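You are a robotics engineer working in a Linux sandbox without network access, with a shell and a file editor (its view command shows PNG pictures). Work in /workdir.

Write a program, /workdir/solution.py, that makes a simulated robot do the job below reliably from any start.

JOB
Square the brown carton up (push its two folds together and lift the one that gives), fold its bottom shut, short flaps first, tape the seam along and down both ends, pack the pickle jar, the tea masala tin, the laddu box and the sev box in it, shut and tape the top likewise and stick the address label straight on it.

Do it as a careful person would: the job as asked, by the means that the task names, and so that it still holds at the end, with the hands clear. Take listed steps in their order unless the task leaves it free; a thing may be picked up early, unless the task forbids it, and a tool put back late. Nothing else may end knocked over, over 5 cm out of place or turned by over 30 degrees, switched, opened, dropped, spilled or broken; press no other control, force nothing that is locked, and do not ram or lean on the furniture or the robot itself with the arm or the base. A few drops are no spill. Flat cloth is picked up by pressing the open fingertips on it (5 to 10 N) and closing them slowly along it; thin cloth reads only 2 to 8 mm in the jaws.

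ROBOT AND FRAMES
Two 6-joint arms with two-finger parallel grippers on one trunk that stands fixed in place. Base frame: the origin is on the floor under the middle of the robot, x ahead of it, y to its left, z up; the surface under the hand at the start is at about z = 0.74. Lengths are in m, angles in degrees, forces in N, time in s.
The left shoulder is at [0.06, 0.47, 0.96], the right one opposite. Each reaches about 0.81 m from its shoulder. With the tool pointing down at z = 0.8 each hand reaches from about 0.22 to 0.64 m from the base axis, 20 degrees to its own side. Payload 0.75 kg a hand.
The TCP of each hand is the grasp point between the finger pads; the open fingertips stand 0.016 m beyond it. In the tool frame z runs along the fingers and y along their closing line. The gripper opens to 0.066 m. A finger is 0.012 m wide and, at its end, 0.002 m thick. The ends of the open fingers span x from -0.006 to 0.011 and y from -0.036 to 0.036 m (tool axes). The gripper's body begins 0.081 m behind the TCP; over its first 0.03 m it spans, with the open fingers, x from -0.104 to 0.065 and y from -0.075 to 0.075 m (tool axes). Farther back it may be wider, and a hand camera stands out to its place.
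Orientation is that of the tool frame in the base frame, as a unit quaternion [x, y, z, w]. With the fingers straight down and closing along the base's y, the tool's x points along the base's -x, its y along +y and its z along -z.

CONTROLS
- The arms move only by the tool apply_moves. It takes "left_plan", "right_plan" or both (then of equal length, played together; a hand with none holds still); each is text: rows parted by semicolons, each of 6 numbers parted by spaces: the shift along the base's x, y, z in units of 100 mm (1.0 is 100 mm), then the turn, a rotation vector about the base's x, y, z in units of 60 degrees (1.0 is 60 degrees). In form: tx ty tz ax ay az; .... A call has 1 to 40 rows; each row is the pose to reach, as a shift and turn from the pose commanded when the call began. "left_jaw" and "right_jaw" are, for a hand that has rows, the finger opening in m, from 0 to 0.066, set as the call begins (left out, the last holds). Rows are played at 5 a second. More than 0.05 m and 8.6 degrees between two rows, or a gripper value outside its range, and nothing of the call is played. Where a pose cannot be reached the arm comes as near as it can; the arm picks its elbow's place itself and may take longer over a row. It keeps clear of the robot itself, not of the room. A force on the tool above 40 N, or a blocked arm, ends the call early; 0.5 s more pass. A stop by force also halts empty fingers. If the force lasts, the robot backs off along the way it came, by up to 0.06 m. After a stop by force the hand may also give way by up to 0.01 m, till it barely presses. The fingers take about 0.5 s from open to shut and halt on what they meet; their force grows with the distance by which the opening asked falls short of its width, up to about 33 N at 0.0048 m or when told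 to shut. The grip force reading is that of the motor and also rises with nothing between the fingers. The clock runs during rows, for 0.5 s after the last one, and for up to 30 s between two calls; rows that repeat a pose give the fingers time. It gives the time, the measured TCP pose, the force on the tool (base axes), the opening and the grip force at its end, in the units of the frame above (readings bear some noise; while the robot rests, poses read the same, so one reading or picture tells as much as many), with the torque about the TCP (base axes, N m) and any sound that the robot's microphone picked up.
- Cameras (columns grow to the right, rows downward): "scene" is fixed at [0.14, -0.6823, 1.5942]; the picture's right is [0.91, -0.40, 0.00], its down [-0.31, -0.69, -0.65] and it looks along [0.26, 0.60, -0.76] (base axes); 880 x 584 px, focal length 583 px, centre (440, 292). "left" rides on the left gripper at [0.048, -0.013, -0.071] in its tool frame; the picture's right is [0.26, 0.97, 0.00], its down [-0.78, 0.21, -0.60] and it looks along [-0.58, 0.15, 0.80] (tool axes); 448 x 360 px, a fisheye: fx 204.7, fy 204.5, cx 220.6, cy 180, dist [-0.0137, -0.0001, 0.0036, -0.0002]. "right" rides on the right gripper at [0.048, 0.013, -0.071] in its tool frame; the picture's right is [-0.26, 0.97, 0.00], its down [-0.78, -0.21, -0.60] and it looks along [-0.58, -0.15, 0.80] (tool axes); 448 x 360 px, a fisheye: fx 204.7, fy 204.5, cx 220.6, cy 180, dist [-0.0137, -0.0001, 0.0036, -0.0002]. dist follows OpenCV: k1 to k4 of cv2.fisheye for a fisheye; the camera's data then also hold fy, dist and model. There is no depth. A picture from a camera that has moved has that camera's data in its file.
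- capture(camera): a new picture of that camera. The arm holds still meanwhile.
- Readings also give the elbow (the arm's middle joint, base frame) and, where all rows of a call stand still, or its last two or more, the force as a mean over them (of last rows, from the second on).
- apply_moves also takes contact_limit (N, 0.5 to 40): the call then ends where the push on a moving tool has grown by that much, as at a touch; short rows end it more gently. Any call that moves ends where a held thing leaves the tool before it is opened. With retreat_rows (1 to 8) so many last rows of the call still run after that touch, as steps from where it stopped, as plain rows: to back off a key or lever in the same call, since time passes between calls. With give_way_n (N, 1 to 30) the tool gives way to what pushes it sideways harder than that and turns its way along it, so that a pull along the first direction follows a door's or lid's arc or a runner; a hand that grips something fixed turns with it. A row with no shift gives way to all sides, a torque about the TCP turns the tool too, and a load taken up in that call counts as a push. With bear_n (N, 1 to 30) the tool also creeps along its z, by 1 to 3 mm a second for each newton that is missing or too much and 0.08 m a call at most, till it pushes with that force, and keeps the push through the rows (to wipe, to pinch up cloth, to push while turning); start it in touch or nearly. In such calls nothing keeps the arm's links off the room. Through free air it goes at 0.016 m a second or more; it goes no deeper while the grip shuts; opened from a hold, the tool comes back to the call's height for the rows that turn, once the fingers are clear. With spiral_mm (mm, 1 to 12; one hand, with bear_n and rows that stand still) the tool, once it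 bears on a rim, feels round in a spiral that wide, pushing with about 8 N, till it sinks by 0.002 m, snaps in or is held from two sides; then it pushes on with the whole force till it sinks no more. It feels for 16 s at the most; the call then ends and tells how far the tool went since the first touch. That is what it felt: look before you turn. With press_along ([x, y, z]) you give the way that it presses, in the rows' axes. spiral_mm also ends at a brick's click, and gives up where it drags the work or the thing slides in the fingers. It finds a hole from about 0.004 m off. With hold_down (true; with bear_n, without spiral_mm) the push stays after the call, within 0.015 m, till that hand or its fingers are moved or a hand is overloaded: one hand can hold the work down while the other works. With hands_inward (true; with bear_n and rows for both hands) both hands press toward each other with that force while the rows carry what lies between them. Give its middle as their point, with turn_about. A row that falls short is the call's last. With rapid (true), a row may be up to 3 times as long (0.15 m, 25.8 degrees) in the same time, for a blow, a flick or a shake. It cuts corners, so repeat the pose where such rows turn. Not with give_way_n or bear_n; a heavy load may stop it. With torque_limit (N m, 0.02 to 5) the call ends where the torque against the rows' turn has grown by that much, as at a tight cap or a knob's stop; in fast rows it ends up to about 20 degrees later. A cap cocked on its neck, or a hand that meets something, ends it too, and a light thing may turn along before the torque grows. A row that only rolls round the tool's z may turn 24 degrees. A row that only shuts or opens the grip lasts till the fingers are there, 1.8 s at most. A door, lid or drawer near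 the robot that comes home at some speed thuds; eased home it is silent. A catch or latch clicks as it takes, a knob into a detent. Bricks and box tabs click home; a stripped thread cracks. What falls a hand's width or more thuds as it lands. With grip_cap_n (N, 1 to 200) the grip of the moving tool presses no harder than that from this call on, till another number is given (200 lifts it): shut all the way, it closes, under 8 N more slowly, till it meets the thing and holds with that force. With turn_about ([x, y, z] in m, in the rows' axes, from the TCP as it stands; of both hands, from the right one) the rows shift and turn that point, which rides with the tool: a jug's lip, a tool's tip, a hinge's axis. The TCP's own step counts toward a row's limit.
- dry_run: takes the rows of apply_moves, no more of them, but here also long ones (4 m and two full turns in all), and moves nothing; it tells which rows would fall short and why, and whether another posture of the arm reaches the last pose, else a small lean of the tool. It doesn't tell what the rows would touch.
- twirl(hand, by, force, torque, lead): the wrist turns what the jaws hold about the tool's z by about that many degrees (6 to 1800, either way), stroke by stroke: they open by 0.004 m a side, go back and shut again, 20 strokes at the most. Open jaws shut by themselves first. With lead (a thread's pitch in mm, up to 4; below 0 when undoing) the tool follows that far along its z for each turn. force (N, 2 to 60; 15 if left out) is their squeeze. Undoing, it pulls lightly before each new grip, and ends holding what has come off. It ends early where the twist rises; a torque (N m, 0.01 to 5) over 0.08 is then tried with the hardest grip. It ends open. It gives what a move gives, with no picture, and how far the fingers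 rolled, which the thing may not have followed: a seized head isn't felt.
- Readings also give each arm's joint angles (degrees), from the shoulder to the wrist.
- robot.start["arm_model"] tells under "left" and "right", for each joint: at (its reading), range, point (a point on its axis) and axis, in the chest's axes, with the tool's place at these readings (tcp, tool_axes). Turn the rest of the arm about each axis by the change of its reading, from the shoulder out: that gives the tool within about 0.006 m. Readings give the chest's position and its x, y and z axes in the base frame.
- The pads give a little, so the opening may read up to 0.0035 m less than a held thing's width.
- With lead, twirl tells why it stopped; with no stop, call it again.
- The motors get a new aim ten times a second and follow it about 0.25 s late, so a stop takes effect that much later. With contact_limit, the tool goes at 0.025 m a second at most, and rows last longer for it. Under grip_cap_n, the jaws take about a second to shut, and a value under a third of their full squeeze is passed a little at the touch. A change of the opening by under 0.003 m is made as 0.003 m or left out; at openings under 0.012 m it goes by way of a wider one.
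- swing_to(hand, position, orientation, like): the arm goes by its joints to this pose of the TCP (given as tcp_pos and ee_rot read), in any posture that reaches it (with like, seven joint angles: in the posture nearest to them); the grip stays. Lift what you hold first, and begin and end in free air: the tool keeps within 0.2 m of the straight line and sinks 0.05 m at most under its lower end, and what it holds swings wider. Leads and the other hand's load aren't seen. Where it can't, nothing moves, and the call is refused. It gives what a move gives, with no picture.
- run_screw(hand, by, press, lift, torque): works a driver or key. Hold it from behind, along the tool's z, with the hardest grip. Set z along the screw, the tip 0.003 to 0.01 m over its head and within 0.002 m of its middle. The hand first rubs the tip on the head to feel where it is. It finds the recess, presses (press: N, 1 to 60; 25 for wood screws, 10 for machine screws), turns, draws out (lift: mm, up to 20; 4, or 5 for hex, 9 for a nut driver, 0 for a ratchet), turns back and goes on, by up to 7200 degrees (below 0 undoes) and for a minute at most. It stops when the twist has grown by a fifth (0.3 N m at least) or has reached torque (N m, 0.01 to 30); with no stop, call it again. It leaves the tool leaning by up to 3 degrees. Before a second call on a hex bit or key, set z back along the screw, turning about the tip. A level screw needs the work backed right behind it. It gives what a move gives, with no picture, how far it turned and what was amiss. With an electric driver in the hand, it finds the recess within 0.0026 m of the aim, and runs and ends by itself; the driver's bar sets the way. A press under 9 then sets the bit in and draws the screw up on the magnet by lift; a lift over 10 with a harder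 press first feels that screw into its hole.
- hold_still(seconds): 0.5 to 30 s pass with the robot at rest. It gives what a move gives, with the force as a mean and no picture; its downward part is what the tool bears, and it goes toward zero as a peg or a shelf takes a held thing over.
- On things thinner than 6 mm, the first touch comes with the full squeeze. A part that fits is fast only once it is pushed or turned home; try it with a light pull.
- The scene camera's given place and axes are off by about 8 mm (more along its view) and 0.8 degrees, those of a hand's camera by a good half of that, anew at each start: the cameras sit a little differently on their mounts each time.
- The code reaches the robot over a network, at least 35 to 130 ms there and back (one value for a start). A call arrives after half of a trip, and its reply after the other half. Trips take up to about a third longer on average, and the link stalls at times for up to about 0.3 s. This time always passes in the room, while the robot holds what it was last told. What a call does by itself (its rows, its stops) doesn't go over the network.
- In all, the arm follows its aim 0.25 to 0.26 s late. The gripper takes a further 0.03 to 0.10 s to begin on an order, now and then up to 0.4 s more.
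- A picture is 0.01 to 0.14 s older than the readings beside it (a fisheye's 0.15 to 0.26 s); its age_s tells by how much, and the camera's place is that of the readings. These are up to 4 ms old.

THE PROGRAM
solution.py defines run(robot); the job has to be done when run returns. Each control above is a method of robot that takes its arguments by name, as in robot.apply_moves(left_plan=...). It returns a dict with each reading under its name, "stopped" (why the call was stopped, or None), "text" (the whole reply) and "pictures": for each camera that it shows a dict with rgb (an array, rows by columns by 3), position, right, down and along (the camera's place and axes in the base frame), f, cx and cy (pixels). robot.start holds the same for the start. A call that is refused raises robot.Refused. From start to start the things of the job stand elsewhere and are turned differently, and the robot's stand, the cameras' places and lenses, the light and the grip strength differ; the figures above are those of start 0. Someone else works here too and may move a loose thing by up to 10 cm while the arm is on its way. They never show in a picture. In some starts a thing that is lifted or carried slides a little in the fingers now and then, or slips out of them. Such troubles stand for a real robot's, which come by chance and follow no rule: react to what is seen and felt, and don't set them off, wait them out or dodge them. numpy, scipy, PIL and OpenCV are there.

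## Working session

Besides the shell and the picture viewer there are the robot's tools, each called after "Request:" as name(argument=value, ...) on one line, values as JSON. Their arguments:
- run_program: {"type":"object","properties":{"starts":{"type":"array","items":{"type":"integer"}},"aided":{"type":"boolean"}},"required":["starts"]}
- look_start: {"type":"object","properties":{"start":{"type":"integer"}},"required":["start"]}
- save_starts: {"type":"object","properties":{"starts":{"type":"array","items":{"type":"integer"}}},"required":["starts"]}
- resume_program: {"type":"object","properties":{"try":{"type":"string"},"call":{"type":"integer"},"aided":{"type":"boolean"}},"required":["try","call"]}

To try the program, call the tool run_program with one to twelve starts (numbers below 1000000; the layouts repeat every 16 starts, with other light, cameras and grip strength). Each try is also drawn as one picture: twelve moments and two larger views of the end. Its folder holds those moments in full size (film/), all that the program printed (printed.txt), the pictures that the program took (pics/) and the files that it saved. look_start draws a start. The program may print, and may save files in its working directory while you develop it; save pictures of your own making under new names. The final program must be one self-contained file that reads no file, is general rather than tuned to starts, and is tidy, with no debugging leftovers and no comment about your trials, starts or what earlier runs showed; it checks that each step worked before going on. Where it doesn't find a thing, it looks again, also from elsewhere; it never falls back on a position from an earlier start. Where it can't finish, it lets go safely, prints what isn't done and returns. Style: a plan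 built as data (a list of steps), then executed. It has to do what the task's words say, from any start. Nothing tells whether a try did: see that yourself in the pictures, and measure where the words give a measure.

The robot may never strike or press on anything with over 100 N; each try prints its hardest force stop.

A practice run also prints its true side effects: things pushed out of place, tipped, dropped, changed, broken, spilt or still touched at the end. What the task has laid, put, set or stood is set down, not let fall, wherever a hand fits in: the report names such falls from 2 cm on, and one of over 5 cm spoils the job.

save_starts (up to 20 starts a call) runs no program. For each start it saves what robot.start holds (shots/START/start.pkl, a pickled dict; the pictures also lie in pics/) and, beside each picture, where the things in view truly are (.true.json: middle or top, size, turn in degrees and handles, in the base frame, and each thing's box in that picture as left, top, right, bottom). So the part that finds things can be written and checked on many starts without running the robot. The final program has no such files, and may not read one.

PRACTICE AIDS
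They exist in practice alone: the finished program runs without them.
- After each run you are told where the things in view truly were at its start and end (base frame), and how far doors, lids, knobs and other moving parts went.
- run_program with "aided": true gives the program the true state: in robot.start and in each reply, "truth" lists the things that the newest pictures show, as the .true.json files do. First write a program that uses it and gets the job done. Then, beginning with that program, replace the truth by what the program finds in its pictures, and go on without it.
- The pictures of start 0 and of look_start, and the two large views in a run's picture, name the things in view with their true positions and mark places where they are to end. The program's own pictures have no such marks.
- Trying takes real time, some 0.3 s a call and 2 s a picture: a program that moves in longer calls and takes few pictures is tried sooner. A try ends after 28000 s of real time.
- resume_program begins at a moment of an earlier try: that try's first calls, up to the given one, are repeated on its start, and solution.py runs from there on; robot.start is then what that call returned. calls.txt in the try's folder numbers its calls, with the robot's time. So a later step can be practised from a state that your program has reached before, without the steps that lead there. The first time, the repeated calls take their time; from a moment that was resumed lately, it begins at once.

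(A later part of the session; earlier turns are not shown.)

Request:
run_program(starts=[48,58,60,65,68,70,66,63], aided=true)

```text
start 48: the program ran to its end; ended at 150 s after 91 calls; force stops 0; side effects: none; picture: runs/086_start48/film.png
truly, at the start (base frame, m): brown carton middle [0.467, -0.021, 0.742], turned -79.0 degrees; pickle jar middle [0.555, 0.392, 0.78], turned -71.0 degrees; brown carton inside top [0.425, -0.029, 0.813], turned -79.0 degrees; tea masala tin middle [0.573, 0.298, 0.779], turned -85.0 degrees; laddu box middle [0.454, 0.372, 0.764], turned -76.0 degrees; sev box middle [0.472, 0.277, 0.766], turned -76.0 degrees; address label middle [0.427, -0.499, 0.815], turned -95.0 degrees; brown carton front bottom flap middle [0.384, -0.037, 0.742], turned to 0.0 degrees (shut 90.0, open 0.0); brown carton left bottom flap middle [0.381, -0.002, 0.748], turned to 0.0 degrees (shut 90.0, open 0.0); brown carton back bottom flap middle [0.411, -0.174, 0.751], turned to 0.0 degrees (shut 90.0, open 0.0); brown carton left wall middle [0.46, 0.013, 0.748], turned to 2.0 degrees (shut 90.0, open 0.0); brown carton back wall middle [0.493, -0.159, 0.751], turned to 178.0 degrees (shut 90.0, open 0.0); brown carton left top flap middle [0.538, 0.029, 0.748], turned to 0.0 degrees (shut 90.0, open 0.0); brown carton front top flap middle [0.549, -0.005, 0.742], turned to 0.0 degrees (shut 90.0, open 0.0); brown carton back top flap middle [0.575, -0.143, 0.751], turned to 0.0 degrees (shut 90.0, open 0.0); red tape gun middle [0.488, -0.327, 0.769], turned 1.0 degrees
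truly, at the end (base frame, m): brown carton middle [0.493, 0.003, 0.742], turned -91.0 degrees; pickle jar middle [0.555, 0.392, 0.78], turned -71.0 degrees; tea masala tin middle [0.573, 0.298, 0.779], turned -85.0 degrees; laddu box middle [0.454, 0.372, 0.764], turned -76.0 degrees; sev box middle [0.472, 0.277, 0.766], turned -76.0 degrees; address label middle [0.427, -0.499, 0.815], turned -95.0 degrees; brown carton back bottom flap middle [0.409, 0.005, 0.885], turned to 0.4 degrees (shut 90.0, open 0.0); brown carton back wall middle [0.493, 0.004, 0.885], turned to 89.4 degrees (shut 90.0, open 0.0); brown carton left bottom flap middle [0.415, 0.111, 0.814], turned to 0.0 degrees (shut 90.0, open 0.0); brown carton back top flap middle [0.577, 0.004, 0.885], turned to 0.0 degrees (shut 90.0, open 0.0); brown carton left wall middle [0.494, 0.11, 0.814], turned to 90.6 degrees (shut 90.0, open 0.0); brown carton right bottom flap middle [0.412, -0.102, 0.814], turned to 0.0 degrees (shut 90.0, open 0.0); brown carton right wall middle [0.492, -0.103, 0.814], turned to 90.6 degrees (shut 90.0, open 0.0); brown carton left top flap middle [0.574, 0.11, 0.814], turned to 0.0 degrees (shut 90.0, open 0.0); brown carton right top flap middle [0.572, -0.104, 0.814], turned to 0.0 degrees (shut 90.0, open 0.0); brown carton front bottom flap middle [0.409, 0.004, 0.742], turned to 0.6 degrees (shut 90.0, open 0.0)
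truly, parts that move: brown carton front bottom flap turns from 90 (shut) to 0 (open) degrees: 0 at the start, 0 to 0.6 on the way, 0.6 at the end; brown carton left bottom flap turns from 90 (shut) to 0 (open) degrees: 0 at the start, 0 to 0 on the way, 0 at the end; brown carton back bottom flap turns from 90 (shut) to 0 (open) degrees: 0 at the start, 0 to 0.4 on the way, 0.4 at the end; brown carton left wall turns from 90 (shut) to 0 (open) degrees: 2 at the start, 2 to 135 on the way, 90.6 at the end; brown carton back wall turns from 90 (shut) to 0 (open) degrees: 178 at the start, 45 to 178 on the way, 89.4 at the end; brown carton left top flap turns from 90 (shut) to 0 (open) degrees: 0 at the start, 0 to 0 on the way, 0 at the end; brown carton front top flap turns from 90 (shut) to 0 (open) degrees: 0 at the start, 0 to 0.1 on the way, 0.1 at the end; brown carton back top flap turns from 90 (shut) to 0 (open) degrees: 0 at the start, 0 to 0 on the way, 0 at the end

start 58: the program ran to its end; ended at 177 s after 117 calls; force stops 0; side effects: none; picture: runs/086_start58/film.png
truly, at the start (base frame, m): brown carton middle [0.39, -0.073, 0.742], turned -72.0 degrees; pickle jar middle [0.533, 0.308, 0.78], turned -97.0 degrees; brown carton inside top [0.35, -0.086, 0.813], turned -72.0 degrees; tea masala tin middle [0.507, 0.215, 0.779], turned -111.0 degrees; laddu box middle [0.433, 0.335, 0.764], turned -102.0 degrees; sev box middle [0.408, 0.242, 0.766], turned -102.0 degrees; address label middle [0.412, -0.55, 0.815], turned -108.0 degrees; brown carton left bottom flap middle [0.304, -0.065, 0.748], turned to 0.0 degrees (shut 90.0, open 0.0); brown carton front bottom flap middle [0.311, -0.099, 0.742], turned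 to 0.0 degrees (shut 90.0, open 0.0); brown carton left wall middle [0.38, -0.04, 0.748], turned to 2.0 degrees (shut 90.0, open 0.0); yellow tray middle [0.467, 0.276, 0.746], turned -105.0 degrees; brown carton left top flap middle [0.455, -0.015, 0.748], turned to 0.0 degrees (shut 90.0, open 0.0); brown carton back bottom flap middle [0.355, -0.232, 0.751], turned to 0.0 degrees (shut 90.0, open 0.0); brown carton back wall middle [0.434, -0.206, 0.751], turned to 178.0 degrees (shut 90.0, open 0.0); brown carton front top flap middle [0.47, -0.047, 0.742], turned to 0.0 degrees (shut 90.0, open 0.0); brown carton right bottom flap middle [0.369, -0.264, 0.744], turned to -0.0 degrees (shut 90.0, open 0.0)
truly, at the end (base frame, m): brown carton middle [0.391, -0.087, 0.742], turned -72.0 degrees; pickle jar middle [0.533, 0.308, 0.78], turned -97.0 degrees; tea masala tin middle [0.507, 0.215, 0.779], turned -111.0 degrees; laddu box middle [0.433, 0.335, 0.764], turned -102.0 degrees; sev box middle [0.408, 0.242, 0.766], turned -102.0 degrees; address label middle [0.412, -0.55, 0.815], turned -108.0 degrees; brown carton back bottom flap middle [0.312, -0.115, 0.885], turned to 0.1 degrees (shut 90.0, open 0.0); brown carton back wall middle [0.392, -0.09, 0.885], turned to 91.2 degrees (shut 90.0, open 0.0); brown carton back top flap middle [0.472, -0.064, 0.885], turned to 0.1 degrees (shut 90.0, open 0.0); brown carton left wall middle [0.359, 0.013, 0.814], turned to 88.8 degrees (shut 90.0, open 0.0); brown carton left bottom flap middle [0.282, -0.011, 0.814], turned to 0.0 degrees (shut 90.0, open 0.0); brown carton right bottom flap middle [0.348, -0.215, 0.813], turned to 0.0 degrees (shut 90.0, open 0.0); brown carton left top flap middle [0.435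, 0.038, 0.814], turned to 0.0 degrees (shut 90.0, open 0.0); brown carton right wall middle [0.424, -0.19, 0.814], turned to 88.8 degrees (shut 90.0, open 0.0); brown carton right top flap middle [0.5, -0.166, 0.813], turned to 0.1 degrees (shut 90.0, open 0.0); brown carton front bottom flap middle [0.311, -0.113, 0.742], turned to 0.1 degrees (shut 90.0, open 0.0)
truly, parts that move: brown carton left bottom flap turns from 90 (shut) to 0 (open) degrees: 0 at the start, 0 to 0 on the way, 0 at the end; brown carton front bottom flap turns from 90 (shut) to 0 (open) degrees: 0 at the start, 0 to 0.1 on the way, 0.1 at the end; brown carton left wall turns from 90 (shut) to 0 (open) degrees: 2 at the start, 2 to 133.8 on the way, 88.8 at the end; brown carton left top flap turns from 90 (shut) to 0 (open) degrees: 0 at the start, 0 to 0 on the way, 0 at the end; brown carton back bottom flap turns from 90 (shut) to 0 (open) degrees: 0 at the start, 0 to 0.1 on the way, 0.1 at the end; brown carton back wall turns from 90 (shut) to 0 (open) degrees: 178 at the start, 46.2 to 178 on the way, 91.2 at the end; brown carton front top flap turns from 90 (shut) to 0 (open) degrees: 0 at the start, 0 to 0.1 on the way, 0.1 at the end; brown carton right bottom flap turns from 90 (shut) to 0 (open) degrees: -0 at the start, -0 to -0 on the way, 0 at the end

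start 60: the program ran to its end; ended at 172 s after 107 calls; force stops 0; side effects: none; picture: runs/086_start60/film.png
truly, at the start (base frame, m): brown carton middle [0.432, 0.126, 0.742], turned -83.0 degrees; pickle jar middle [0.468, 0.466, 0.78], turned -11.0 degrees; brown carton inside top [0.39, 0.121, 0.813], turned -83.0 degrees; tea masala tin middle [0.558, 0.435, 0.779], turned -25.0 degrees; laddu box middle [0.434, 0.369, 0.764], turned -16.0 degrees; sev box middle [0.525, 0.338, 0.766], turned -16.0 degrees; address label middle [0.38, -0.349, 0.815], turned -88.0 degrees; brown carton back bottom flap middle [0.364, -0.023, 0.751], turned to 0.0 degrees (shut 90.0, open 0.0); brown carton back wall middle [0.448, -0.013, 0.751], turned to 178.0 degrees (shut 90.0, open 0.0); brown carton front bottom flap middle [0.348, 0.116, 0.742], turned to 0.0 degrees (shut 90.0, open 0.0); brown carton left bottom flap middle [0.348, 0.152, 0.748], turned to 0.0 degrees (shut 90.0, open 0.0); brown carton back top flap middle [0.531, -0.003, 0.751], turned to 0.0 degrees (shut 90.0, open 0.0); brown carton left wall middle [0.428, 0.161, 0.748], turned to 2.0 degrees (shut 90.0, open 0.0); red tape gun middle [0.447, -0.187, 0.769], turned 0.0 degrees; brown carton front top flap middle [0.515, 0.136, 0.742], turned to 0.0 degrees (shut 90.0, open 0.0); brown carton left top flap middle [0.507, 0.17, 0.748], turned to 0.0 degrees (shut 90.0, open 0.0)
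truly, at the end (base frame, m): brown carton middle [0.446, 0.036, 0.742], turned -90.0 degrees; pickle jar middle [0.466, 0.471, 0.78], turned -10.0 degrees; tea masala tin middle [0.557, 0.44, 0.779], turned -25.0 degrees; laddu box middle [0.433, 0.373, 0.764], turned -15.0 degrees; sev box middle [0.524, 0.343, 0.766], turned -16.0 degrees; address label middle [0.38, -0.349, 0.815], turned -88.0 degrees; brown carton back bottom flap middle [0.362, 0.03, 0.885], turned to 0.5 degrees (shut 90.0, open 0.0); brown carton back wall middle [0.446, 0.03, 0.885], turned to 92.6 degrees (shut 90.0, open 0.0); brown carton left bottom flap middle [0.367, 0.14, 0.814], turned to 0.1 degrees (shut 90.0, open 0.0); brown carton left wall middle [0.447, 0.14, 0.814], turned to 87.4 degrees (shut 90.0, open 0.0); brown carton right bottom flap middle [0.365, -0.074, 0.813], turned to 0.0 degrees (shut 90.0, open 0.0); brown carton right wall middle [0.445, -0.074, 0.814], turned to 87.4 degrees (shut 90.0, open 0.0); brown carton back top flap middle [0.53, 0.029, 0.885], turned to 0.0 degrees (shut 90.0, open 0.0); brown carton left top flap middle [0.527, 0.139, 0.814], turned to 1.0 degrees (shut 90.0, open 0.0); brown carton right top flap middle [0.525, -0.074, 0.813], turned to 0.1 degrees (shut 90.0, open 0.0); brown carton front bottom flap middle [0.362, 0.036, 0.742], turned to 0.9 degrees (shut 90.0, open 0.0)
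truly, parts that move: brown carton back bottom flap turns from 90 (shut) to 0 (open) degrees: 0 at the start, 0 to 0.5 on the way, 0.5 at the end; brown carton back wall turns from 90 (shut) to 0 (open) degrees: 178 at the start, 47.7 to 178 on the way, 92.6 at the end; brown carton front bottom flap turns from 90 (shut) to 0 (open) degrees: 0 at the start, 0 to 1 on the way, 0.9 at the end; brown carton left bottom flap turns from 90 (shut) to 0 (open) degrees: 0 at the start, 0 to 0.1 on the way, 0.1 at the end; brown carton back top flap turns from 90 (shut) to 0 (open) degrees: 0 at the start, 0 to 0 on the way, 0 at the end; brown carton left wall turns from 90 (shut) to 0 (open) degrees: 2 at the start, 2 to 132.3 on the way, 87.4 at the end; brown carton front top flap turns from 90 (shut) to 0 (open) degrees: 0 at the start, 0 to 0.6 on the way, 0.6 at the end; brown carton left top flap turns from 90 (shut) to 0 (open) degrees: 0 at the start, 0 to 3.8 on the way, 1 at the end

start 65: the program ran to its end; ended at 348 s after 202 calls; force stops 0; side effects: none; picture: runs/086_start65/film.png
truly, at the start (base frame, m): brown carton middle [0.426, 0.051, 0.742], turned -91.0 degrees; pickle jar middle [0.53, 0.464, 0.78], turned -54.0 degrees; brown carton inside top [0.384, 0.051, 0.813], turned -91.0 degrees; tea masala tin middle [0.576, 0.379, 0.779], turned -68.0 degrees; laddu box middle [0.44, 0.415, 0.764], turned -59.0 degrees; sev box middle [0.485, 0.33, 0.766], turned -59.0 degrees; address label middle [0.382, -0.46, 0.815], turned -82.0 degrees; brown carton back bottom flap middle [0.34, -0.088, 0.751], turned to 0.0 degrees (shut 90.0, open 0.0); brown carton front bottom flap middle [0.343, 0.052, 0.742], turned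 to 0.0 degrees (shut 90.0, open 0.0); brown carton left bottom flap middle [0.347, 0.087, 0.748], turned to 0.0 degrees (shut 90.0, open 0.0); brown carton back wall middle [0.424, -0.089, 0.751], turned to 178.0 degrees (shut 90.0, open 0.0); brown carton right bottom flap middle [0.343, -0.123, 0.744], turned to -0.0 degrees (shut 90.0, open 0.0); brown carton left wall middle [0.427, 0.086, 0.748], turned to 2.0 degrees (shut 90.0, open 0.0); brown carton back top flap middle [0.508, -0.091, 0.751], turned to 0.0 degrees (shut 90.0, open 0.0); brown carton front top flap middle [0.51, 0.049, 0.742], turned to 0.0 degrees (shut 90.0, open 0.0); brown carton left top flap middle [0.507, 0.084, 0.748], turned to 0.0 degrees (shut 90.0, open 0.0)
truly, at the end (base frame, m): brown carton middle [0.433, -0.013, 0.742], turned -95.0 degrees; pickle jar middle [0.53, 0.464, 0.78], turned -54.0 degrees; tea masala tin middle [0.576, 0.379, 0.779], turned -68.0 degrees; laddu box middle [0.44, 0.415, 0.764], turned -59.0 degrees; sev box middle [0.486, 0.331, 0.766], turned -59.0 degrees; address label middle [0.382, -0.46, 0.815], turned -82.0 degrees; brown carton back bottom flap middle [0.349, -0.004, 0.885], turned to 0.1 degrees (shut 90.0, open 0.0); brown carton back wall middle [0.433, -0.01, 0.885], turned to 88.9 degrees (shut 90.0, open 0.0); brown carton left bottom flap middle [0.362, 0.101, 0.814], turned to -0.0 degrees (shut 90.0, open 0.0); brown carton right bottom flap middle [0.344, -0.112, 0.814], turned to 0.0 degrees (shut 90.0, open 0.0); brown carton left wall middle [0.441, 0.095, 0.814], turned to 91.1 degrees (shut 90.0, open 0.0); brown carton back top flap middle [0.516, -0.017, 0.885], turned to 0.1 degrees (shut 90.0, open 0.0); brown carton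 right wall middle [0.424, -0.118, 0.814], turned to 91.1 degrees (shut 90.0, open 0.0); brown carton right top flap middle [0.504, -0.125, 0.814], turned to -0.0 degrees (shut 90.0, open 0.0); brown carton left top flap middle [0.521, 0.088, 0.814], turned to -0.0 degrees (shut 90.0, open 0.0); brown carton front bottom flap middle [0.349, -0.006, 0.742], turned to 0.3 degrees (shut 90.0, open 0.0)
truly, parts that move: brown carton back bottom flap turns from 90 (shut) to 0 (open) degrees: 0 at the start, 0 to 0.1 on the way, 0.1 at the end; brown carton front bottom flap turns from 90 (shut) to 0 (open) degrees: 0 at the start, 0 to 0.5 on the way, 0.3 at the end; brown carton left bottom flap turns from 90 (shut) to 0 (open) degrees: 0 at the start, 0 to 0 on the way, -0 at the end; brown carton back wall turns from 90 (shut) to 0 (open) degrees: 178 at the start, 45.2 to 178 on the way, 88.9 at the end; brown carton right bottom flap turns from 90 (shut) to 0 (open) degrees: -0 at the start, -0 to -0 on the way, 0 at the end; brown carton left wall turns from 90 (shut) to 0 (open) degrees: 2 at the start, 2 to 134.8 on the way, 91.1 at the end; brown carton back top flap turns from 90 (shut) to 0 (open) degrees: 0 at the start, 0 to 0.1 on the way, 0.1 at the end; brown carton front top flap turns from 90 (shut) to 0 (open) degrees: 0 at the start, 0 to 0 on the way, 0 at the end

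start 68: the program ran to its end; ended at 16 s after 10 calls; force stops 0; side effects: none; picture: runs/086_start68/film.png
truly, at the start (base frame, m): brown carton middle [0.367, 0.077, 0.742], turned -79.0 degrees; pickle jar middle [0.462, 0.375, 0.78], turned -164.0 degrees; brown carton inside top [0.326, 0.069, 0.813], turned -79.0 degrees; tea masala tin middle [0.367, 0.362, 0.779], turned -178.0 degrees; laddu box middle [0.449, 0.477, 0.764], turned -169.0 degrees; sev box middle [0.354, 0.464, 0.766], turned -169.0 degrees; address label middle [0.387, -0.401, 0.815], turned -85.0 degrees; brown carton back wall middle [0.393, -0.061, 0.751], turned to 178.0 degrees (shut 90.0, open 0.0); brown carton back bottom flap middle [0.31, -0.076, 0.751], turned to 0.0 degrees (shut 90.0, open 0.0); brown carton front bottom flap middle [0.285, 0.061, 0.742], turned to 0.0 degrees (shut 90.0, open 0.0); brown carton left wall middle [0.361, 0.111, 0.748], turned to 2.0 degrees (shut 90.0, open 0.0); brown carton left bottom flap middle [0.282, 0.096, 0.748], turned to 0.0 degrees (shut 90.0, open 0.0); brown carton back top flap middle [0.475, -0.046, 0.751], turned to 0.0 degrees (shut 90.0, open 0.0); brown carton front top flap middle [0.45, 0.092, 0.742], turned to 0.0 degrees (shut 90.0, open 0.0); brown carton left top flap middle [0.439, 0.126, 0.748], turned to 0.0 degrees (shut 90.0, open 0.0); yellow tray middle [0.408, 0.423, 0.746], turned -172.0 degrees
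truly, at the end (base frame, m): brown carton middle [0.367, 0.077, 0.742], turned -79.0 degrees; pickle jar middle [0.462, 0.375, 0.78], turned -164.0 degrees; brown carton inside top [0.326, 0.069, 0.813], turned -79.0 degrees; tea masala tin middle [0.367, 0.362, 0.779], turned -178.0 degrees; laddu box middle [0.449, 0.477, 0.764], turned -169.0 degrees; sev box middle [0.354, 0.464, 0.766], turned -169.0 degrees; address label middle [0.387, -0.401, 0.815], turned -85.0 degrees; brown carton back wall middle [0.393, -0.061, 0.751], turned to 178.0 degrees (shut 90.0, open 0.0); brown carton back bottom flap middle [0.31, -0.076, 0.751], turned to 0.0 degrees (shut 90.0, open 0.0); brown carton front bottom flap middle [0.285, 0.061, 0.742], turned to 0.0 degrees (shut 90.0, open 0.0); brown carton left wall middle [0.361, 0.111, 0.748], turned to 2.0 degrees (shut 90.0, open 0.0); brown carton left bottom flap middle [0.282, 0.096, 0.748], turned to 0.0 degrees (shut 90.0, open 0.0); brown carton back top flap middle [0.475, -0.046, 0.751], turned to 0.0 degrees (shut 90.0, open 0.0); brown carton front top flap middle [0.45, 0.092, 0.742], turned to 0.0 degrees (shut 90.0, open 0.0); brown carton left top flap middle [0.439, 0.126, 0.748], turned to 0.0 degrees (shut 90.0, open 0.0); yellow tray middle [0.408, 0.423, 0.746], turned -172.0 degrees
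truly, parts that move: brown carton back wall turns from 90 (shut) to 0 (open) degrees: 178 at the start, 178 to 178 on the way, 178 at the end; brown carton back bottom flap turns from 90 (shut) to 0 (open) degrees: 0 at the start, 0 to 0 on the way, 0 at the end; brown carton front bottom flap turns from 90 (shut) to 0 (open) degrees: 0 at the start, 0 to 0 on the way, 0 at the end; brown carton left wall turns from 90 (shut) to 0 (open) degrees: 2 at the start, 2 to 2 on the way, 2 at the end; brown carton left bottom flap turns from 90 (shut) to 0 (open) degrees: 0 at the start, 0 to 0 on the way, 0 at the end; brown carton back top flap turns from 90 (shut) to 0 (open) degrees: 0 at the start, 0 to 0 on the way, 0 at the end; brown carton front top flap turns from 90 (shut) to 0 (open) degrees: 0 at the start, 0 to 0 on the way, 0 at the end; brown carton left top flap turns from 90 (shut) to 0 (open) degrees: 0 at the start, 0 to 0 on the way, 0 at the end
Stopped, as the right arm can't follow its path. Not done: find the flat carton; find the other things; square the carton up; stand it bottom up; clear the place for taping the bottom; bring the carton to the tape gun for its bottom; fold the bottom's short flaps; fold the bottom's long flaps; tape the bottom; tip the carton over; stand it on its bottom; spread the short flaps; spread the long flaps; pack the pickle jar; pack the tea masala tin; pack the laddu box; pack the sev box; see that all is packed; raise the long flaps; raise the short flaps; clear the place for taping the top; bring the carton to the tape gun for its top; fold the top's short flaps; fold the top's long flaps; tape the top; put the tape gun back; stick the label on; press the label down; take the hands away

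start 70: the program ran to its end; ended at 247 s after 142 calls; force stops 0; side effects: none; picture: runs/086_start70/film.png
truly, at the start (base frame, m): brown carton middle [0.459, 0.052, 0.742], turned -99.0 degrees; pickle jar middle [0.489, 0.381, 0.78], turned 59.0 degrees; brown carton inside top [0.417, 0.058, 0.813], turned -99.0 degrees; tea masala tin middle [0.549, 0.456, 0.779], turned 45.0 degrees; laddu box middle [0.57, 0.317, 0.764], turned 54.0 degrees; sev box middle [0.629, 0.392, 0.766], turned 54.0 degrees; address label middle [0.452, -0.46, 0.815], turned -85.0 degrees; brown carton back bottom flap middle [0.355, -0.074, 0.751], turned to 0.0 degrees (shut 90.0, open 0.0); brown carton back wall middle [0.438, -0.086, 0.751], turned to 178.0 degrees (shut 90.0, open 0.0); brown carton front bottom flap middle [0.376, 0.065, 0.742], turned to 0.0 degrees (shut 90.0, open 0.0); brown carton left bottom flap middle [0.385, 0.099, 0.748], turned to 0.0 degrees (shut 90.0, open 0.0); brown carton left wall middle [0.464, 0.087, 0.748], turned to 2.0 degrees (shut 90.0, open 0.0); brown carton back top flap middle [0.521, -0.099, 0.751], turned to 0.0 degrees (shut 90.0, open 0.0); brown carton front top flap middle [0.542, 0.039, 0.742], turned to 0.0 degrees (shut 90.0, open 0.0); brown carton left top flap middle [0.543, 0.075, 0.748], turned to 0.0 degrees (shut 90.0, open 0.0); red tape gun middle [0.498, -0.28, 0.769], turned -3.0 degrees
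truly, at the end (base frame, m): brown carton middle [0.451, 0.026, 0.742], turned -95.0 degrees; pickle jar middle [0.489, 0.381, 0.78], turned 59.0 degrees; tea masala tin middle [0.549, 0.456, 0.779], turned 45.0 degrees; laddu box middle [0.57, 0.317, 0.764], turned 54.0 degrees; sev box middle [0.629, 0.392, 0.766], turned 54.0 degrees; address label middle [0.452, -0.46, 0.815], turned -85.0 degrees; brown carton back bottom flap middle [0.368, 0.033, 0.885], turned to 0.1 degrees (shut 90.0, open 0.0); brown carton back wall middle [0.451, 0.027, 0.885], turned to 89.8 degrees (shut 90.0, open 0.0); brown carton left bottom flap middle [0.38, 0.139, 0.814], turned to -0.0 degrees (shut 90.0, open 0.0); brown carton right bottom flap middle [0.363, -0.074, 0.814], turned to 0.0 degrees (shut 90.0, open 0.0); brown carton back top flap middle [0.535, 0.02, 0.885], turned to 0.1 degrees (shut 90.0, open 0.0); brown carton right wall middle [0.443, -0.08, 0.814], turned to 90.2 degrees (shut 90.0, open 0.0); brown carton left wall middle [0.46, 0.133, 0.814], turned to 90.2 degrees (shut 90.0, open 0.0); brown carton right top flap middle [0.522, -0.087, 0.814], turned to 0.0 degrees (shut 90.0, open 0.0); brown carton left top flap middle [0.54, 0.126, 0.814], turned to -0.0 degrees (shut 90.0, open 0.0); brown carton front bottom flap middle [0.368, 0.033, 0.742], turned to 0.3 degrees (shut 90.0, open 0.0)
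truly, parts that move: brown carton back bottom flap turns from 90 (shut) to 0 (open) degrees: 0 at the start, 0 to 0.1 on the way, 0.1 at the end; brown carton back wall turns from 90 (shut) to 0 (open) degrees: 178 at the start, 45.8 to 178 on the way, 89.8 at the end; brown carton front bottom flap turns from 90 (shut) to 0 (open) degrees: 0 at the start, 0 to 0.3 on the way, 0.3 at the end; brown carton left bottom flap turns from 90 (shut) to 0 (open) degrees: 0 at the start, 0 to 0 on the way, -0 at the end; brown carton left wall turns from 90 (shut) to 0 (open) degrees: 2 at the start, 2 to 134.2 on the way, 90.2 at the end; brown carton back top flap turns from 90 (shut) to 0 (open) degrees: 0 at the start, 0 to 0.1 on the way, 0.1 at the end; brown carton front top flap turns from 90 (shut) to 0 (open) degrees: 0 at the start, 0 to 0.1 on the way, 0.1 at the end; brown carton left top flap turns from 90 (shut) to 0 (open) degrees: 0 at the start, 0 to 0 on the way, -0 at the end

start 66: the program ran to its end; ended at 157 s after 91 calls; force stops 0; side effects: none; picture: runs/086_start66/film.png
truly, at the start (base frame, m): brown carton middle [0.393, 0.153, 0.742], turned -62.0 degrees; pickle jar middle [0.377, 0.381, 0.78], turned 110.0 degrees; brown carton inside top [0.356, 0.133, 0.813], turned -62.0 degrees; tea masala tin middle [0.356, 0.474, 0.779], turned 96.0 degrees; laddu box middle [0.477, 0.402, 0.764], turned 105.0 degrees; sev box middle [0.457, 0.496, 0.766], turned 105.0 degrees; address label middle [0.44, -0.348, 0.815], turned -90.0 degrees; brown carton back bottom flap middle [0.385, -0.01, 0.751], turned to 0.0 degrees (shut 90.0, open 0.0); brown carton back wall middle [0.459, 0.029, 0.751], turned to 178.0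 degrees (shut 90.0, open 0.0); brown carton front bottom flap middle [0.319, 0.113, 0.742], turned to 0.0 degrees (shut 90.0, open 0.0); brown carton left bottom flap middle [0.306, 0.146, 0.748], turned to 0.0 degrees (shut 90.0, open 0.0); red tape gun middle [0.444, -0.177, 0.769], turned -6.0 degrees; brown carton back top flap middle [0.533, 0.069, 0.751], turned to 0.0 degrees (shut 90.0, open 0.0); brown carton left wall middle [0.377, 0.184, 0.748], turned to 2.0 degrees (shut 90.0, open 0.0); brown carton front top flap middle [0.467, 0.192, 0.742], turned to 0.0 degrees (shut 90.0, open 0.0); brown carton left top flap middle [0.447, 0.221, 0.748], turned to 0.0 degrees (shut 90.0, open 0.0)
truly, at the end (base frame, m): brown carton middle [0.43, 0.096, 0.742], turned -58.0 degrees; pickle jar middle [0.377, 0.381, 0.78], turned 110.0 degrees; tea masala tin middle [0.356, 0.474, 0.779], turned 96.0 degrees; laddu box middle [0.477, 0.402, 0.764], turned 105.0 degrees; sev box middle [0.457, 0.496, 0.766], turned 105.0 degrees; address label middle [0.44, -0.348, 0.815], turned -90.0 degrees; brown carton back bottom flap middle [0.358, 0.053, 0.885], turned to 0.0 degrees (shut 90.0, open 0.0); brown carton back wall middle [0.429, 0.098, 0.885], turned to 89.3 degrees (shut 90.0, open 0.0); brown carton back top flap middle [0.5, 0.142, 0.885], turned to 0.0 degrees (shut 90.0, open 0.0); brown carton left wall middle [0.372, 0.187, 0.814], turned to 90.7 degrees (shut 90.0, open 0.0); brown carton left bottom flap middle [0.305, 0.145, 0.814], turned to 0.0 degrees (shut 90.0, open 0.0); brown carton right bottom flap middle [0.418, -0.036, 0.814], turned to 0.0 degrees (shut 90.0, open 0.0); brown carton left top flap middle [0.44, 0.23, 0.814], turned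 to 0.0 degrees (shut 90.0, open 0.0); brown carton right wall middle [0.486, 0.006, 0.814], turned to 90.7 degrees (shut 90.0, open 0.0); brown carton right top flap middle [0.554, 0.049, 0.814], turned to 0.0 degrees (shut 90.0, open 0.0); brown carton front bottom flap middle [0.359, 0.051, 0.742], turned to 0.1 degrees (shut 90.0, open 0.0)
truly, parts that move: brown carton back bottom flap turns from 90 (shut) to 0 (open) degrees: 0 at the start, 0 to 0 on the way, 0 at the end; brown carton back wall turns from 90 (shut) to 0 (open) degrees: 178 at the start, 45 to 178 on the way, 89.3 at the end; brown carton front bottom flap turns from 90 (shut) to 0 (open) degrees: 0 at the start, 0 to 0.1 on the way, 0.1 at the end; brown carton left bottom flap turns from 90 (shut) to 0 (open) degrees: 0 at the start, 0 to 0 on the way, 0 at the end; brown carton back top flap turns from 90 (shut) to 0 (open) degrees: 0 at the start, 0 to 0 on the way, 0 at the end; brown carton left wall turns from 90 (shut) to 0 (open) degrees: 2 at the start, 2 to 135 on the way, 90.7 at the end; brown carton front top flap turns from 90 (shut) to 0 (open) degrees: 0 at the start, 0 to 0.1 on the way, 0.1 at the end; brown carton left top flap turns from 90 (shut) to 0 (open) degrees: 0 at the start, 0 to 0 on the way, 0 at the end

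start 63: the program ran to its end; ended at 111 s after 73 calls; force stops 0; side effects: none; picture: runs/086_start63/film.png
truly, at the start (base frame, m): brown carton middle [0.414, -0.007, 0.742], turned -90.0 degrees; pickle jar middle [0.413, 0.255, 0.78], turned 124.0 degrees; brown carton inside top [0.372, -0.007, 0.813], turned -90.0 degrees; tea masala tin middle [0.37, 0.341, 0.779], turned 110.0 degrees; laddu box middle [0.505, 0.3, 0.764], turned 119.0 degrees; sev box middle [0.463, 0.387, 0.766], turned 119.0 degrees; address label middle [0.39, -0.503, 0.815], turned -88.0 degrees; brown carton front bottom flap middle [0.331, -0.008, 0.742], turned to 0.0 degrees (shut 90.0, open 0.0); brown carton left bottom flap middle [0.334, 0.027, 0.748], turned to 0.0 degrees (shut 90.0, open 0.0); brown carton back bottom flap middle [0.331, -0.148, 0.751], turned to 0.0 degrees (shut 90.0, open 0.0); brown carton left wall middle [0.414, 0.028, 0.748], turned to 2.0 degrees (shut 90.0, open 0.0); brown carton back wall middle [0.415, -0.147, 0.751], turned to 178.0 degrees (shut 90.0, open 0.0); brown carton front top flap middle [0.498, -0.007, 0.742], turned to 0.0 degrees (shut 90.0, open 0.0); brown carton left top flap middle [0.494, 0.028, 0.748], turned to 0.0 degrees (shut 90.0, open 0.0); brown carton back top flap middle [0.499, -0.147, 0.751], turned to 0.0 degrees (shut 90.0, open 0.0); yellow tray middle [0.441, 0.322, 0.746], turned 116.0 degrees
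truly, at the end (base frame, m): brown carton middle [0.41, -0.01, 0.742], turned -93.0 degrees; pickle jar middle [0.413, 0.255, 0.78], turned 124.0 degrees; tea masala tin middle [0.37, 0.341, 0.779], turned 110.0 degrees; laddu box middle [0.505, 0.3, 0.764], turned 119.0 degrees; sev box middle [0.463, 0.387, 0.766], turned 119.0 degrees; address label middle [0.39, -0.503, 0.815], turned -88.0 degrees; brown carton back bottom flap middle [0.326, -0.009, 0.885], turned to 0.1 degrees (shut 90.0, open 0.0); brown carton back wall middle [0.41, -0.014, 0.885], turned to 91.7 degrees (shut 90.0, open 0.0); brown carton left bottom flap middle [0.337, 0.099, 0.814], turned to 0.0 degrees (shut 90.0, open 0.0); brown carton left wall middle [0.416, 0.094, 0.814], turned to 88.3 degrees (shut 90.0, open 0.0); brown carton back top flap middle [0.494, -0.019, 0.885], turned to 0.0 degrees (shut 90.0, open 0.0); brown carton right bottom flap middle [0.324, -0.114, 0.813], turned to 0.1 degrees (shut 90.0, open 0.0); brown carton right wall middle [0.404, -0.119, 0.814], turned to 88.3 degrees (shut 90.0, open 0.0); brown carton left top flap middle [0.496, 0.089, 0.814], turned to 1.1 degrees (shut 90.0, open 0.0); brown carton right top flap middle [0.484, -0.124, 0.813], turned to 0.0 degrees (shut 90.0, open 0.0); brown carton front bottom flap middle [0.326, -0.005, 0.743], turned to 1.2 degrees (shut 90.0, open 0.0)
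truly, parts that move: brown carton front bottom flap turns from 90 (shut) to 0 (open) degrees: 0 at the start, 0 to 1.3 on the way, 1.2 at the end; brown carton left bottom flap turns from 90 (shut) to 0 (open) degrees: 0 at the start, 0 to 0 on the way, 0 at the end; brown carton back bottom flap turns from 90 (shut) to 0 (open) degrees: 0 at the start, 0 to 0.1 on the way, 0.1 at the end; brown carton left wall turns from 90 (shut) to 0 (open) degrees: 2 at the start, 2 to 133.2 on the way, 88.3 at the end; brown carton back wall turns from 90 (shut) to 0 (open) degrees: 178 at the start, 46.8 to 178 on the way, 91.7 at the end; brown carton front top flap turns from 90 (shut) to 0 (open) degrees: 0 at the start, 0 to 0.2 on the way, 0.2 at the end; brown carton left top flap turns from 90 (shut) to 0 (open) degrees: 0 at the start, 0 to 6.7 on the way, 1.1 at the end; brown carton back top flap turns from 90 (shut) to 0 (open) degrees: 0 at the start, 0 to 0 on the way, 0 at the end
```

```bash
cd /workdir; cat runs/086_start68/log.txt | cut -c1-200 | head -30; for s in 60 65 70 58; do echo "--- $s"; awk '/^== 2 /,0' runs/086_start$s/log.txt | grep -v -E "mv|squeeze|vantage|misses" | cut -c1-170; done; grep -n "def survey_poses" -A28 src/*.py
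```

```text
== 0 find the flat carton [0] sim 0 real 0
   mv 3 ('l', [-3, -2, -3, 0, 0, 0], [3, 0, 0])
   path right [ 58.  56.  18.   0. 106.  52.] 0.0009
!! [3] attempt 0 Failure("the right arm can't follow its path") [('calibrate', 1340), ('_spied', 2809), ('move', 430), ('_paced', 606)]
  (again)
   path right [ 59.  59.  11.  -0. 111.  59.] 0.0
!! [4] recovery 1 Failure("the right arm can't follow its path") [('withdraw', 2558), ('_spied', 2809), ('move', 430), ('_paced', 606)]
   path right [ 59.  59.  11.  -0. 111.  59.] 0.0
!! [5] recovery 2 Failure("the right arm can't follow its path") [('withdraw', 2558), ('_spied', 2809), ('move', 430), ('_paced', 606)]
   path right [ 59.  59.  11.  -0. 110.  59.] 0.0
!! [6] recovery 3 Failure("the right arm can't follow its path") [('withdraw', 2558), ('_spied', 2809), ('move', 430), ('_paced', 606)]
   path right [ 59.  58.  12.  -0. 110.  59.] 0.0
!! [7] recovery 4 Failure("the right arm can't follow its path") [('withdraw', 2558), ('_spied', 2809), ('move', 430), ('_paced', 606)]
STOPPED at 0 find the flat carton
   path right [ 59.  59.  11.  -0. 110.  59.] 0.0
   path right [ 59.  59.  11.  -0. 111.  59.] 0.0
   path right [ 59.  59.  11.  -0. 110.  59.] 0.0
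--- 60
== 2 square the carton up [40] sim 62 real 117
  open 0.1 [((0.0151), ((-0.032), 0, -1, 27), ''), ((-0.0147), ((-0.02), 30, -1, 11), '<-9 L0@1 ball2 tape gun>')]
  open 0.12 [((0.0128), ((-0.016), 0, -1, 27), ''), ((-0.0016), ((-0.02), 30, -1, 11), '<4 L0@1 ball2 tape gun>')]
  open 0.13 [((0.0073), ((-0.032), 0, -1, 27), ''), ((0.0036), ((-0.02), 30, -1, 11), '')]
  choose shove_flat right 0.008 ((-0.1), 0, -1, 8) 
  track [43] (433 58 -84.1 th2.0 n0 f0 l0 r0 R90) q0.68 0.2s true (440 57 -83.5 th2.0 n0 f0 l0 r-0 R90)
  track [49] (447 85 -90.0 th1.3 n0 f0 l0 r0 R90) q0.81 0.4s true (453 80 -90.4 th2.0 n0 f0 l0 r-0 R90)
  open 0.12 [((0.006), ((-0.016), 0, -1, 27), ''), ((0.0025), ((-0.02), 30, -1, 11), '')]
  track [52] (448 85 -89.8 th1.3 n0 f0 l0 r0 R90) q0.78 0.3s true (453 80 -90.3 th2.0 n0 f0 l0 r0 R90)
  level [(-0.0015), (0.0038)] 0.0
  opened -0.012 [ 0.0092 -0.0065 -0.0028]
!! [69] attempt 0 Failure('the fold did not give') [('square_up', 1635), ('open_flat', 1590), ('lift', 1578)]
  (again)
  track [77] (436 90 -91.6 th1.6 n0 f0 l0 r0 R90) q0.81 0.3s true (443 85 -92.1 th2.0 n0 f0 l0 r0 R90)
  open 0.12 [((0.0007), ((-0.016), 0, -1, 27), '<5 L0@1 ball12 laddu box>'), ((0.0146), ((-0.02), 15, -1, 11), '')]
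  track [80] (437 89 -91.6 th1.6 n0 f0 l0 r0 R90) q0.69 0.3s true (443 85 -92.1 th2.0 n0 f0 l0 r0 R90)
  level [(-0.0016), (0.0026)] 0.002
  opened 0.0003 [0.0076 0.0017 0.0034]
  track [107] (439 38 -90.5 th87.3 n0 f0 l0 r0 R90) q0.69 0.5s true (446 33 -90.3 th87.4 n1 f0 l0 r0 R90)
== END [107] sim 172 real 296
--- 65
== 2 square the carton up [40] sim 59 real 114
  open 0.06 [((0.0179), ((-0.016), 0, -1, 32), ''), ((0.0155), ((-0.02), 0, -1, 11), '')]
  track [43] (425 -13 -90.3 th2.0 n0 f0 l0 r0 R90) q0.76 0.3s true (425 -19 -91.0 th2.0 n0 f0 l0 r-0 R90)
  level [(-0.001), (0.0009)] 0.0
  opened -0.0014 [0.0057 0.0019 0.0005]
  track [71] (430 -13 -89.6 th70.7 n0 f0 l0 r0 R90) q0.67 0.4s true (429 -18 -90.4 th70.6 n0 f0 l0 r0 R90)
!! [71] attempt 0 Failure("the carton isn't square") [('square_up', 1640)]
  (again)
  track [79] (430 -13 -89.7 th70.8 n0 f0 l0 r0 R90) q0.68 0.3s true (429 -18 -90.4 th70.6 n0 f0 l0 r0 R90)
  open 0.01 [((0.0188), ((0.0), 0, -1, 32), ''), ((0.0193), ((0.0), 0, -1, 11), '')]
  track [82] (431 -12 -90.5 th70.8 n0 f0 l0 r0 R90) q0.67 0.3s true (429 -18 -90.4 th70.6 n0 f0 l0 r0 R90)
  opened 0.0006 [ 0.0006  0.0014 -0.0069]
  track [106] (433 55 -91.0 th70.1 n0 f0 l0 r0 R90) q0.68 0.5s true (433 48 -91.7 th70.6 n0 f0 l0 r0 R90)
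!! [106] attempt 1 Failure("the carton isn't square") [('square_up', 1640)]
  (again)
  track [114] (433 53 -90.8 th71.2 n0 f0 l0 r0 R90) q0.70 0.4s true (433 48 -91.7 th70.6 n0 f0 l0 r0 R90)
  open 0.07 [((-0.0055), ((-0.016), 0, -1, 32), '<-3 L0@5 ball38 far flap>'), ((0.0187), ((-0.01), 0, -1, 11), '')]
  open 0.09 [((-0.0055), ((-0.016), 0, -1, 32), '<-3 L0@5 ball38 far flap>'), ((0.0186), ((-0.01), 0, -1, 11), '')]
  open 0.05 [((-0.0055), ((-0.016), 0, -1, 32), '<-3 L0@5 ball38 far flap>'), ((0.0187), ((-0.01), 0, -1, 11), '')]
  open 0.11 [((-0.0064), ((0.0), 0, -1, 27), '<-3 L0@5 ball38 far flap>'), ((0.0191), ((0.0), 0, -1, 11), '')]
  open 0.04 [((-0.012), ((0.0), 0, -1, 32), '<-11 L0@2 ball28 left>'), ((0.0192), ((0.0), 0, -1, 11), '')]
  open 0.12 [((-0.0055), ((-0.016), 0, -1, 32), '<-3 L0@5 ball38 far flap>'), ((0.0185), ((-0.01), 0, -1, 11), '')]
  open 0.02 [((-0.0161), ((0.0), 0, -1, 27), '<-13 L0@2 ball18 left>'), ((0.0192), ((0.0), 0, -1, 11), '')]
  track [117] (431 53 -91.5 th71.2 n0 f0 l0 r0 R90) q0.66 0.3s true (433 48 -91.7 th70.6 n0 f0 l0 r0 R90)
  opened 0.0026 [ 0.0002  0.0023 -0.0073]
  track [141] (438 59 -93.3 th69.8 n0 f0 l0 r0 R90) q0.71 0.4s true (438 52 -94.1 th70.6 n0 f0 l0 r0 R90)
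!! [141] attempt 2 Failure("the carton isn't square") [('square_up', 1640)]
  (again)
  track [149] (438 57 -93.2 th71.1 n0 f0 l0 r0 R90) q0.71 0.3s true (438 52 -94.1 th70.6 n0 f0 l0 r0 R90)
  open 0.08 [((-0.0063), ((0.0), 0, -1, 27), '<-3 L0@5 ball38 far flap>'), ((0.0191), ((0.0), 0, -1, 11), '')]
  open 0.1 [((-0.0063), ((0.0), 0, -1, 27), '<-3 L0@5 ball38 far flap>'), ((0.0191), ((0.0), 0, -1, 11), '')]
  open 0.06 [((-0.0079), ((0.0), 0, -1, 32), '<-7 L0@5 ball38 far flap>'), ((0.0192), ((0.0), 0, -1, 11), '')]
  open 0.11 [((-0.0063), ((0.0), 0, -1, 27), '<-3 L0@5 ball38 far flap>'), ((0.019), ((0.0), 0, -1, 11), '')]
  open 0.04 [((-0.0117), ((0.0), 0, -1, 32), '<-11 L0@2 ball28 left>'), ((0.0192), ((0.0), 0, -1, 11), '')]
  open 0.13 [((-0.0063), ((0.0), 0, -1, 27), '<-3 L0@5 ball38 far flap>'), ((0.019), ((0.0), 0, -1, 11), '')]
  open 0.03 [((-0.0163), ((0.0), 0, -1, 27), '<-13 L0@2 ball18 left>'), ((0.0192), ((0.0), 0, -1, 11), '')]
  track [152] (438 58 -93.9 th71.1 n0 f0 l0 r0 R90) q0.64 0.3s true (438 51 -94.1 th70.6 n0 f0 l0 r0 R90)
  opened 0.0012 [ 0.0025  0.0021 -0.0063]
  track [173] (440 60 -93.8 th69.7 n0 f0 l0 r0 R90) q0.62 0.5s true (440 53 -94.7 th70.6 n0 f0 l0 r0 R90)
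!! [173] attempt 3 Failure("the carton isn't square") [('square_up', 1640)]
  (again)
  track [181] (440 59 -93.9 th70.9 n0 f0 l0 r0 R90) q0.69 0.3s true (440 53 -94.7 th70.6 n0 f0 l0 r0 R90)
  open 0.08 [((-0.0061), ((0.0), 0, -1, 27), '<-3 L0@5 ball38 far flap>'), ((0.0191), ((0.0), 0, -1, 11), '')]
  open 0.1 [((-0.0062), ((0.0), 0, -1, 27), '<-3 L0@5 ball38 far flap>'), ((0.019), ((0.0), 0, -1, 11), '')]
  open 0.06 [((-0.0077), ((0.0), 0, -1, 32), '<-7 L0@5 ball38 far flap>'), ((0.0192), ((0.0), 0, -1, 11), '')]
  open 0.12 [((-0.0062), ((0.0), 0, -1, 27), '<-3 L0@5 ball38 far flap>'), ((0.019), ((0.0), 0, -1, 11), '')]
  open 0.05 [((-0.0114), ((0.0), 0, -1, 32), '<-10 L0@2 ball28 left>'), ((0.0192), ((0.0), 0, -1, 11), '')]
  open 0.13 [((-0.0062), ((0.0), 0, -1, 27), '<-3 L0@5 ball38 far flap>'), ((0.019), ((0.0), 0, -1, 11), '')]
  open 0.03 [((-0.0167), ((0.0), 0, -1, 27), '<-14 L0@2 ball18 left>'), ((0.0192), ((0.0), 0, -1, 11), '')]
  track [184] (439 59 -94.3 th70.9 n0 f0 l0 r0 R90) q0.62 0.3s true (440 53 -94.7 th70.6 n0 f0 l0 r0 R90)
  opened 0.0014 [0.0026 0.0034 0.002 ]
  track [202] (434 -7 -93.3 th91.2 n0 f0 l0 r0 R90) q0.65 0.5s true (433 -12 -94.6 th91.1 n0 f0 l-0 r0 R90)
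== END [202] sim 348 real 526
--- 70
== 2 square the carton up [40] sim 59 real 117
  open 0.1 [((0.0191), ((0.0), 0, -1, 32), ''), ((0.0191), ((0.0), 0, -1, 11), '')]
  track [43] (458 -31 -99.9 th2.0 n0 f0 l0 r0 R90) q0.63 0.3s true (448 -17 -98.6 th2.0 n0 f0 l0 r-0 R90)
  level [(0.0012), (0.0012)] 0.0
  opened 0.0011 [0.0064 0.     0.0043]
  track [70] (451 -53 -98.1 th62.5 n0 f0 l0 r0 R90) q0.69 0.4s true (448 -39 -97.3 th62.5 n0 f0 l0 r0 R90)
!! [70] attempt 0 Failure("the carton isn't square") [('square_up', 1640)]
  (again)
  track [78] (452 -53 -98.2 th62.1 n0 f0 l0 r0 R90) q0.69 0.3s true (448 -39 -97.3 th62.5 n0 f0 l0 r0 R90)
  open 0.05 [((0.0191), ((0.0), 0, -1, 32), ''), ((0.0193), ((0.0), 0, -1, 11), '')]
  track [81] (458 -52 -96.4 th62.1 n0 f0 l0 r0 R90) q0.48 0.3s true (448 -39 -97.2 th62.5 n0 f0 l0 r0 R90)
  opened 0.0011 [ 0.0018  0.0024 -0.0021]
  track [106] (455 -12 -99.9 th84.5 n0 f0 l0 r0 R90) q0.28 0.5s true (448 3 -95.2 th62.5 n0 f0 l0 r0 R90)
  track [106] (455 -12 -99.9 th84.5 n0 f0 l0 r0 R90) q0.28 0.4s true (448 3 -95.2 th62.5 n0 f0 l0 r0 R90)
  track [109] (439 -17 -6.3 th83.6 n0 f0 l0 r0 R90) q0.34 0.7s true (448 3 -95.2 th62.5 n0 f0 l0 r0 R90)
  track [109] (438 -21 -6.0 th83.8 n0 f0 l0 r0 R90) q0.33 0.6s true (448 3 -95.2 th62.5 n0 f0 l0 r0 R90)
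  track [112] (453 -12 -96.6 th62.9 n0 f0 l0 r0 R90) q0.64 1.1s true (448 3 -95.2 th62.5 n0 f0 l0 r0 R90)
!! [112] attempt 1 Failure("the carton isn't square") [('square_up', 1640)]
  (again)
  track [120] (453 -13 -96.1 th62.0 n0 f0 l0 r0 R90) q0.72 0.4s true (448 3 -95.2 th62.5 n0 f0 l0 r0 R90)
  open 0.02 [((0.019), ((0.0), 0, -1, 32), ''), ((0.0191), ((0.0), 0, -1, 11), '')]
  track [123] (452 -13 -96.6 th62.0 n0 f0 l0 r0 R90) q0.54 0.4s true (448 3 -95.2 th62.5 n0 f0 l0 r0 R90)
  opened -0.0019 [0.0033 0.0017 0.0008]
  track [142] (456 11 -95.1 th90.8 n0 f0 l0 r0 R90) q0.67 0.5s true (451 26 -94.5 th90.2 n0 f0 l-0 r0 R90)
== END [142] sim 246 real 410
--- 58
== 2 square the carton up [38] sim 63 real 122
  open 0.0 [((0.0163), ((0.016), -15, -1, 32), ''), ((0.0035), ((0.02), -30, -1, 11), '')]
  track [41] (415 -137 -69.9 th2.0 n0 f0 l0 r0 R90) q0.51 0.3s true (412 -139 -71.9 th2.0 n0 f0 l0 r-0 R90)
  level [(-0.0016), (-0.0046)] 0.0
!! [64] attempt 0 Failure('the pad went over the fold') [('square_up', 1635), ('open_flat', 1590), ('lift', 1568)]
  (again)
  track [72] (419 -147 -70.5 th1.1 n0 f0 l0 r0 R90) q0.80 0.3s true (415 -149 -72.2 th2.0 n-0 f0 l0 r0 R90)
  open 0.0 [((0.0164), ((0.016), -15, -1, 32), ''), ((0.0048), ((0.02), -30, -1, 11), '')]
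  track [75] (417 -148 -69.9 th1.1 n0 f0 l0 r0 R90) q0.50 0.3s true (415 -149 -72.2 th2.0 n0 f0 l0 r0 R90)
  level [(-0.0018), (-0.0027)] -0.0025
  opened 0.0011 [0.0027 0.0022 0.005 ]
  track [117] (395 -88 -71.2 th90.4 n0 f0 l0 r0 R90) q0.63 0.4s true (391 -88 -72.2 th88.8 n0 f0 l0 r0 R90)
== END [117] sim 176 real 304
src/e_flat.py:109:def survey_poses(hand, target, mount):
src/e_flat.py-110-    """Tool poses that look at a target from many sides and so tell most about the arm's errors, and some to spare."""
src/e_flat.py-111-    gaze = mount.R @ unit(vec(0, -0.3, 1))
src/e_flat.py-112-    toward = heading(target - shoulder(hand))
src/e_flat.py-113-    choices = []
src/e_flat.py-114-    for lean, swing, roll, distance in np.array(np.meshgrid(
src/e_flat.py-115-            (10, 30, 50), range(-120, 121, 40), range(-120, 121, 30), (0.22, 0.3))).reshape(4, -1).T:
src/e_flat.py-116-        R = turn(Z, toward + swing) @ turn(Y, 90 - lean) @ turn(X, roll - swing) @ TOOL_AXES
src/e_flat.py-117-        pose = Pose(target - R @ (distance * gaze + mount.p), R)
src/e_flat.py-118-        q, spare = joints_for(hand, pose)
src/e_flat.py-119-        body = pose @ HAND_CORNERS
src/e_flat.py-120-        if (spare > 0.02 and abs(q[3]) < 80 and abs(q[5]) < 125 and 25 < q[4] < 105 and (R @ gaze)[2] < -0.7
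src/e_flat.py-121-                and body[:, 2].min() > 0.87 and (body[:, 0] - 0.5 * (body[:, 2] - TABLE)).max() < 0.48
src/e_flat.py-122-                and body[:, 0].min() > 0.17):
src/e_flat.py-123-            effect = np.c_[jacobian(hand, q, pose @ mount.p), np.kron(np.eye(2), R)] * ArmErrors.SPREAD
src/e_flat.py-124-            choices.append((pose, q, effect / np.repeat([0.0015, 0.003], 3)[:, None]))
src/e_flat.py-125-    known, chosen = np.eye(12), []
src/e_flat.py-126-    for _ in range(min(16, len(choices))):
src/e_flat.py-127-        choice = choices.pop(int(np.argmax([np.linalg.slogdet(known + c[2].T @ c[2])[1] for c in choices])))
src/e_flat.py-128-        known += choice[2].T @ choice[2]
src/e_flat.py-129-        chosen.append(choice)
src/e_flat.py-130-    return [c[0] for c in sorted(chosen[:7], key=lambda c: c[1][5] + 0.5 * c[1][3]) + chosen[7:]]
src/e_flat.py-131-
src/e_flat.py-132-
src/e_flat.py-133-def parked(hand):
src/e_flat.py-134-    return tool(vec(0.33, 0.43 * SIDE[hand], 1.02), -Z, Y)
```

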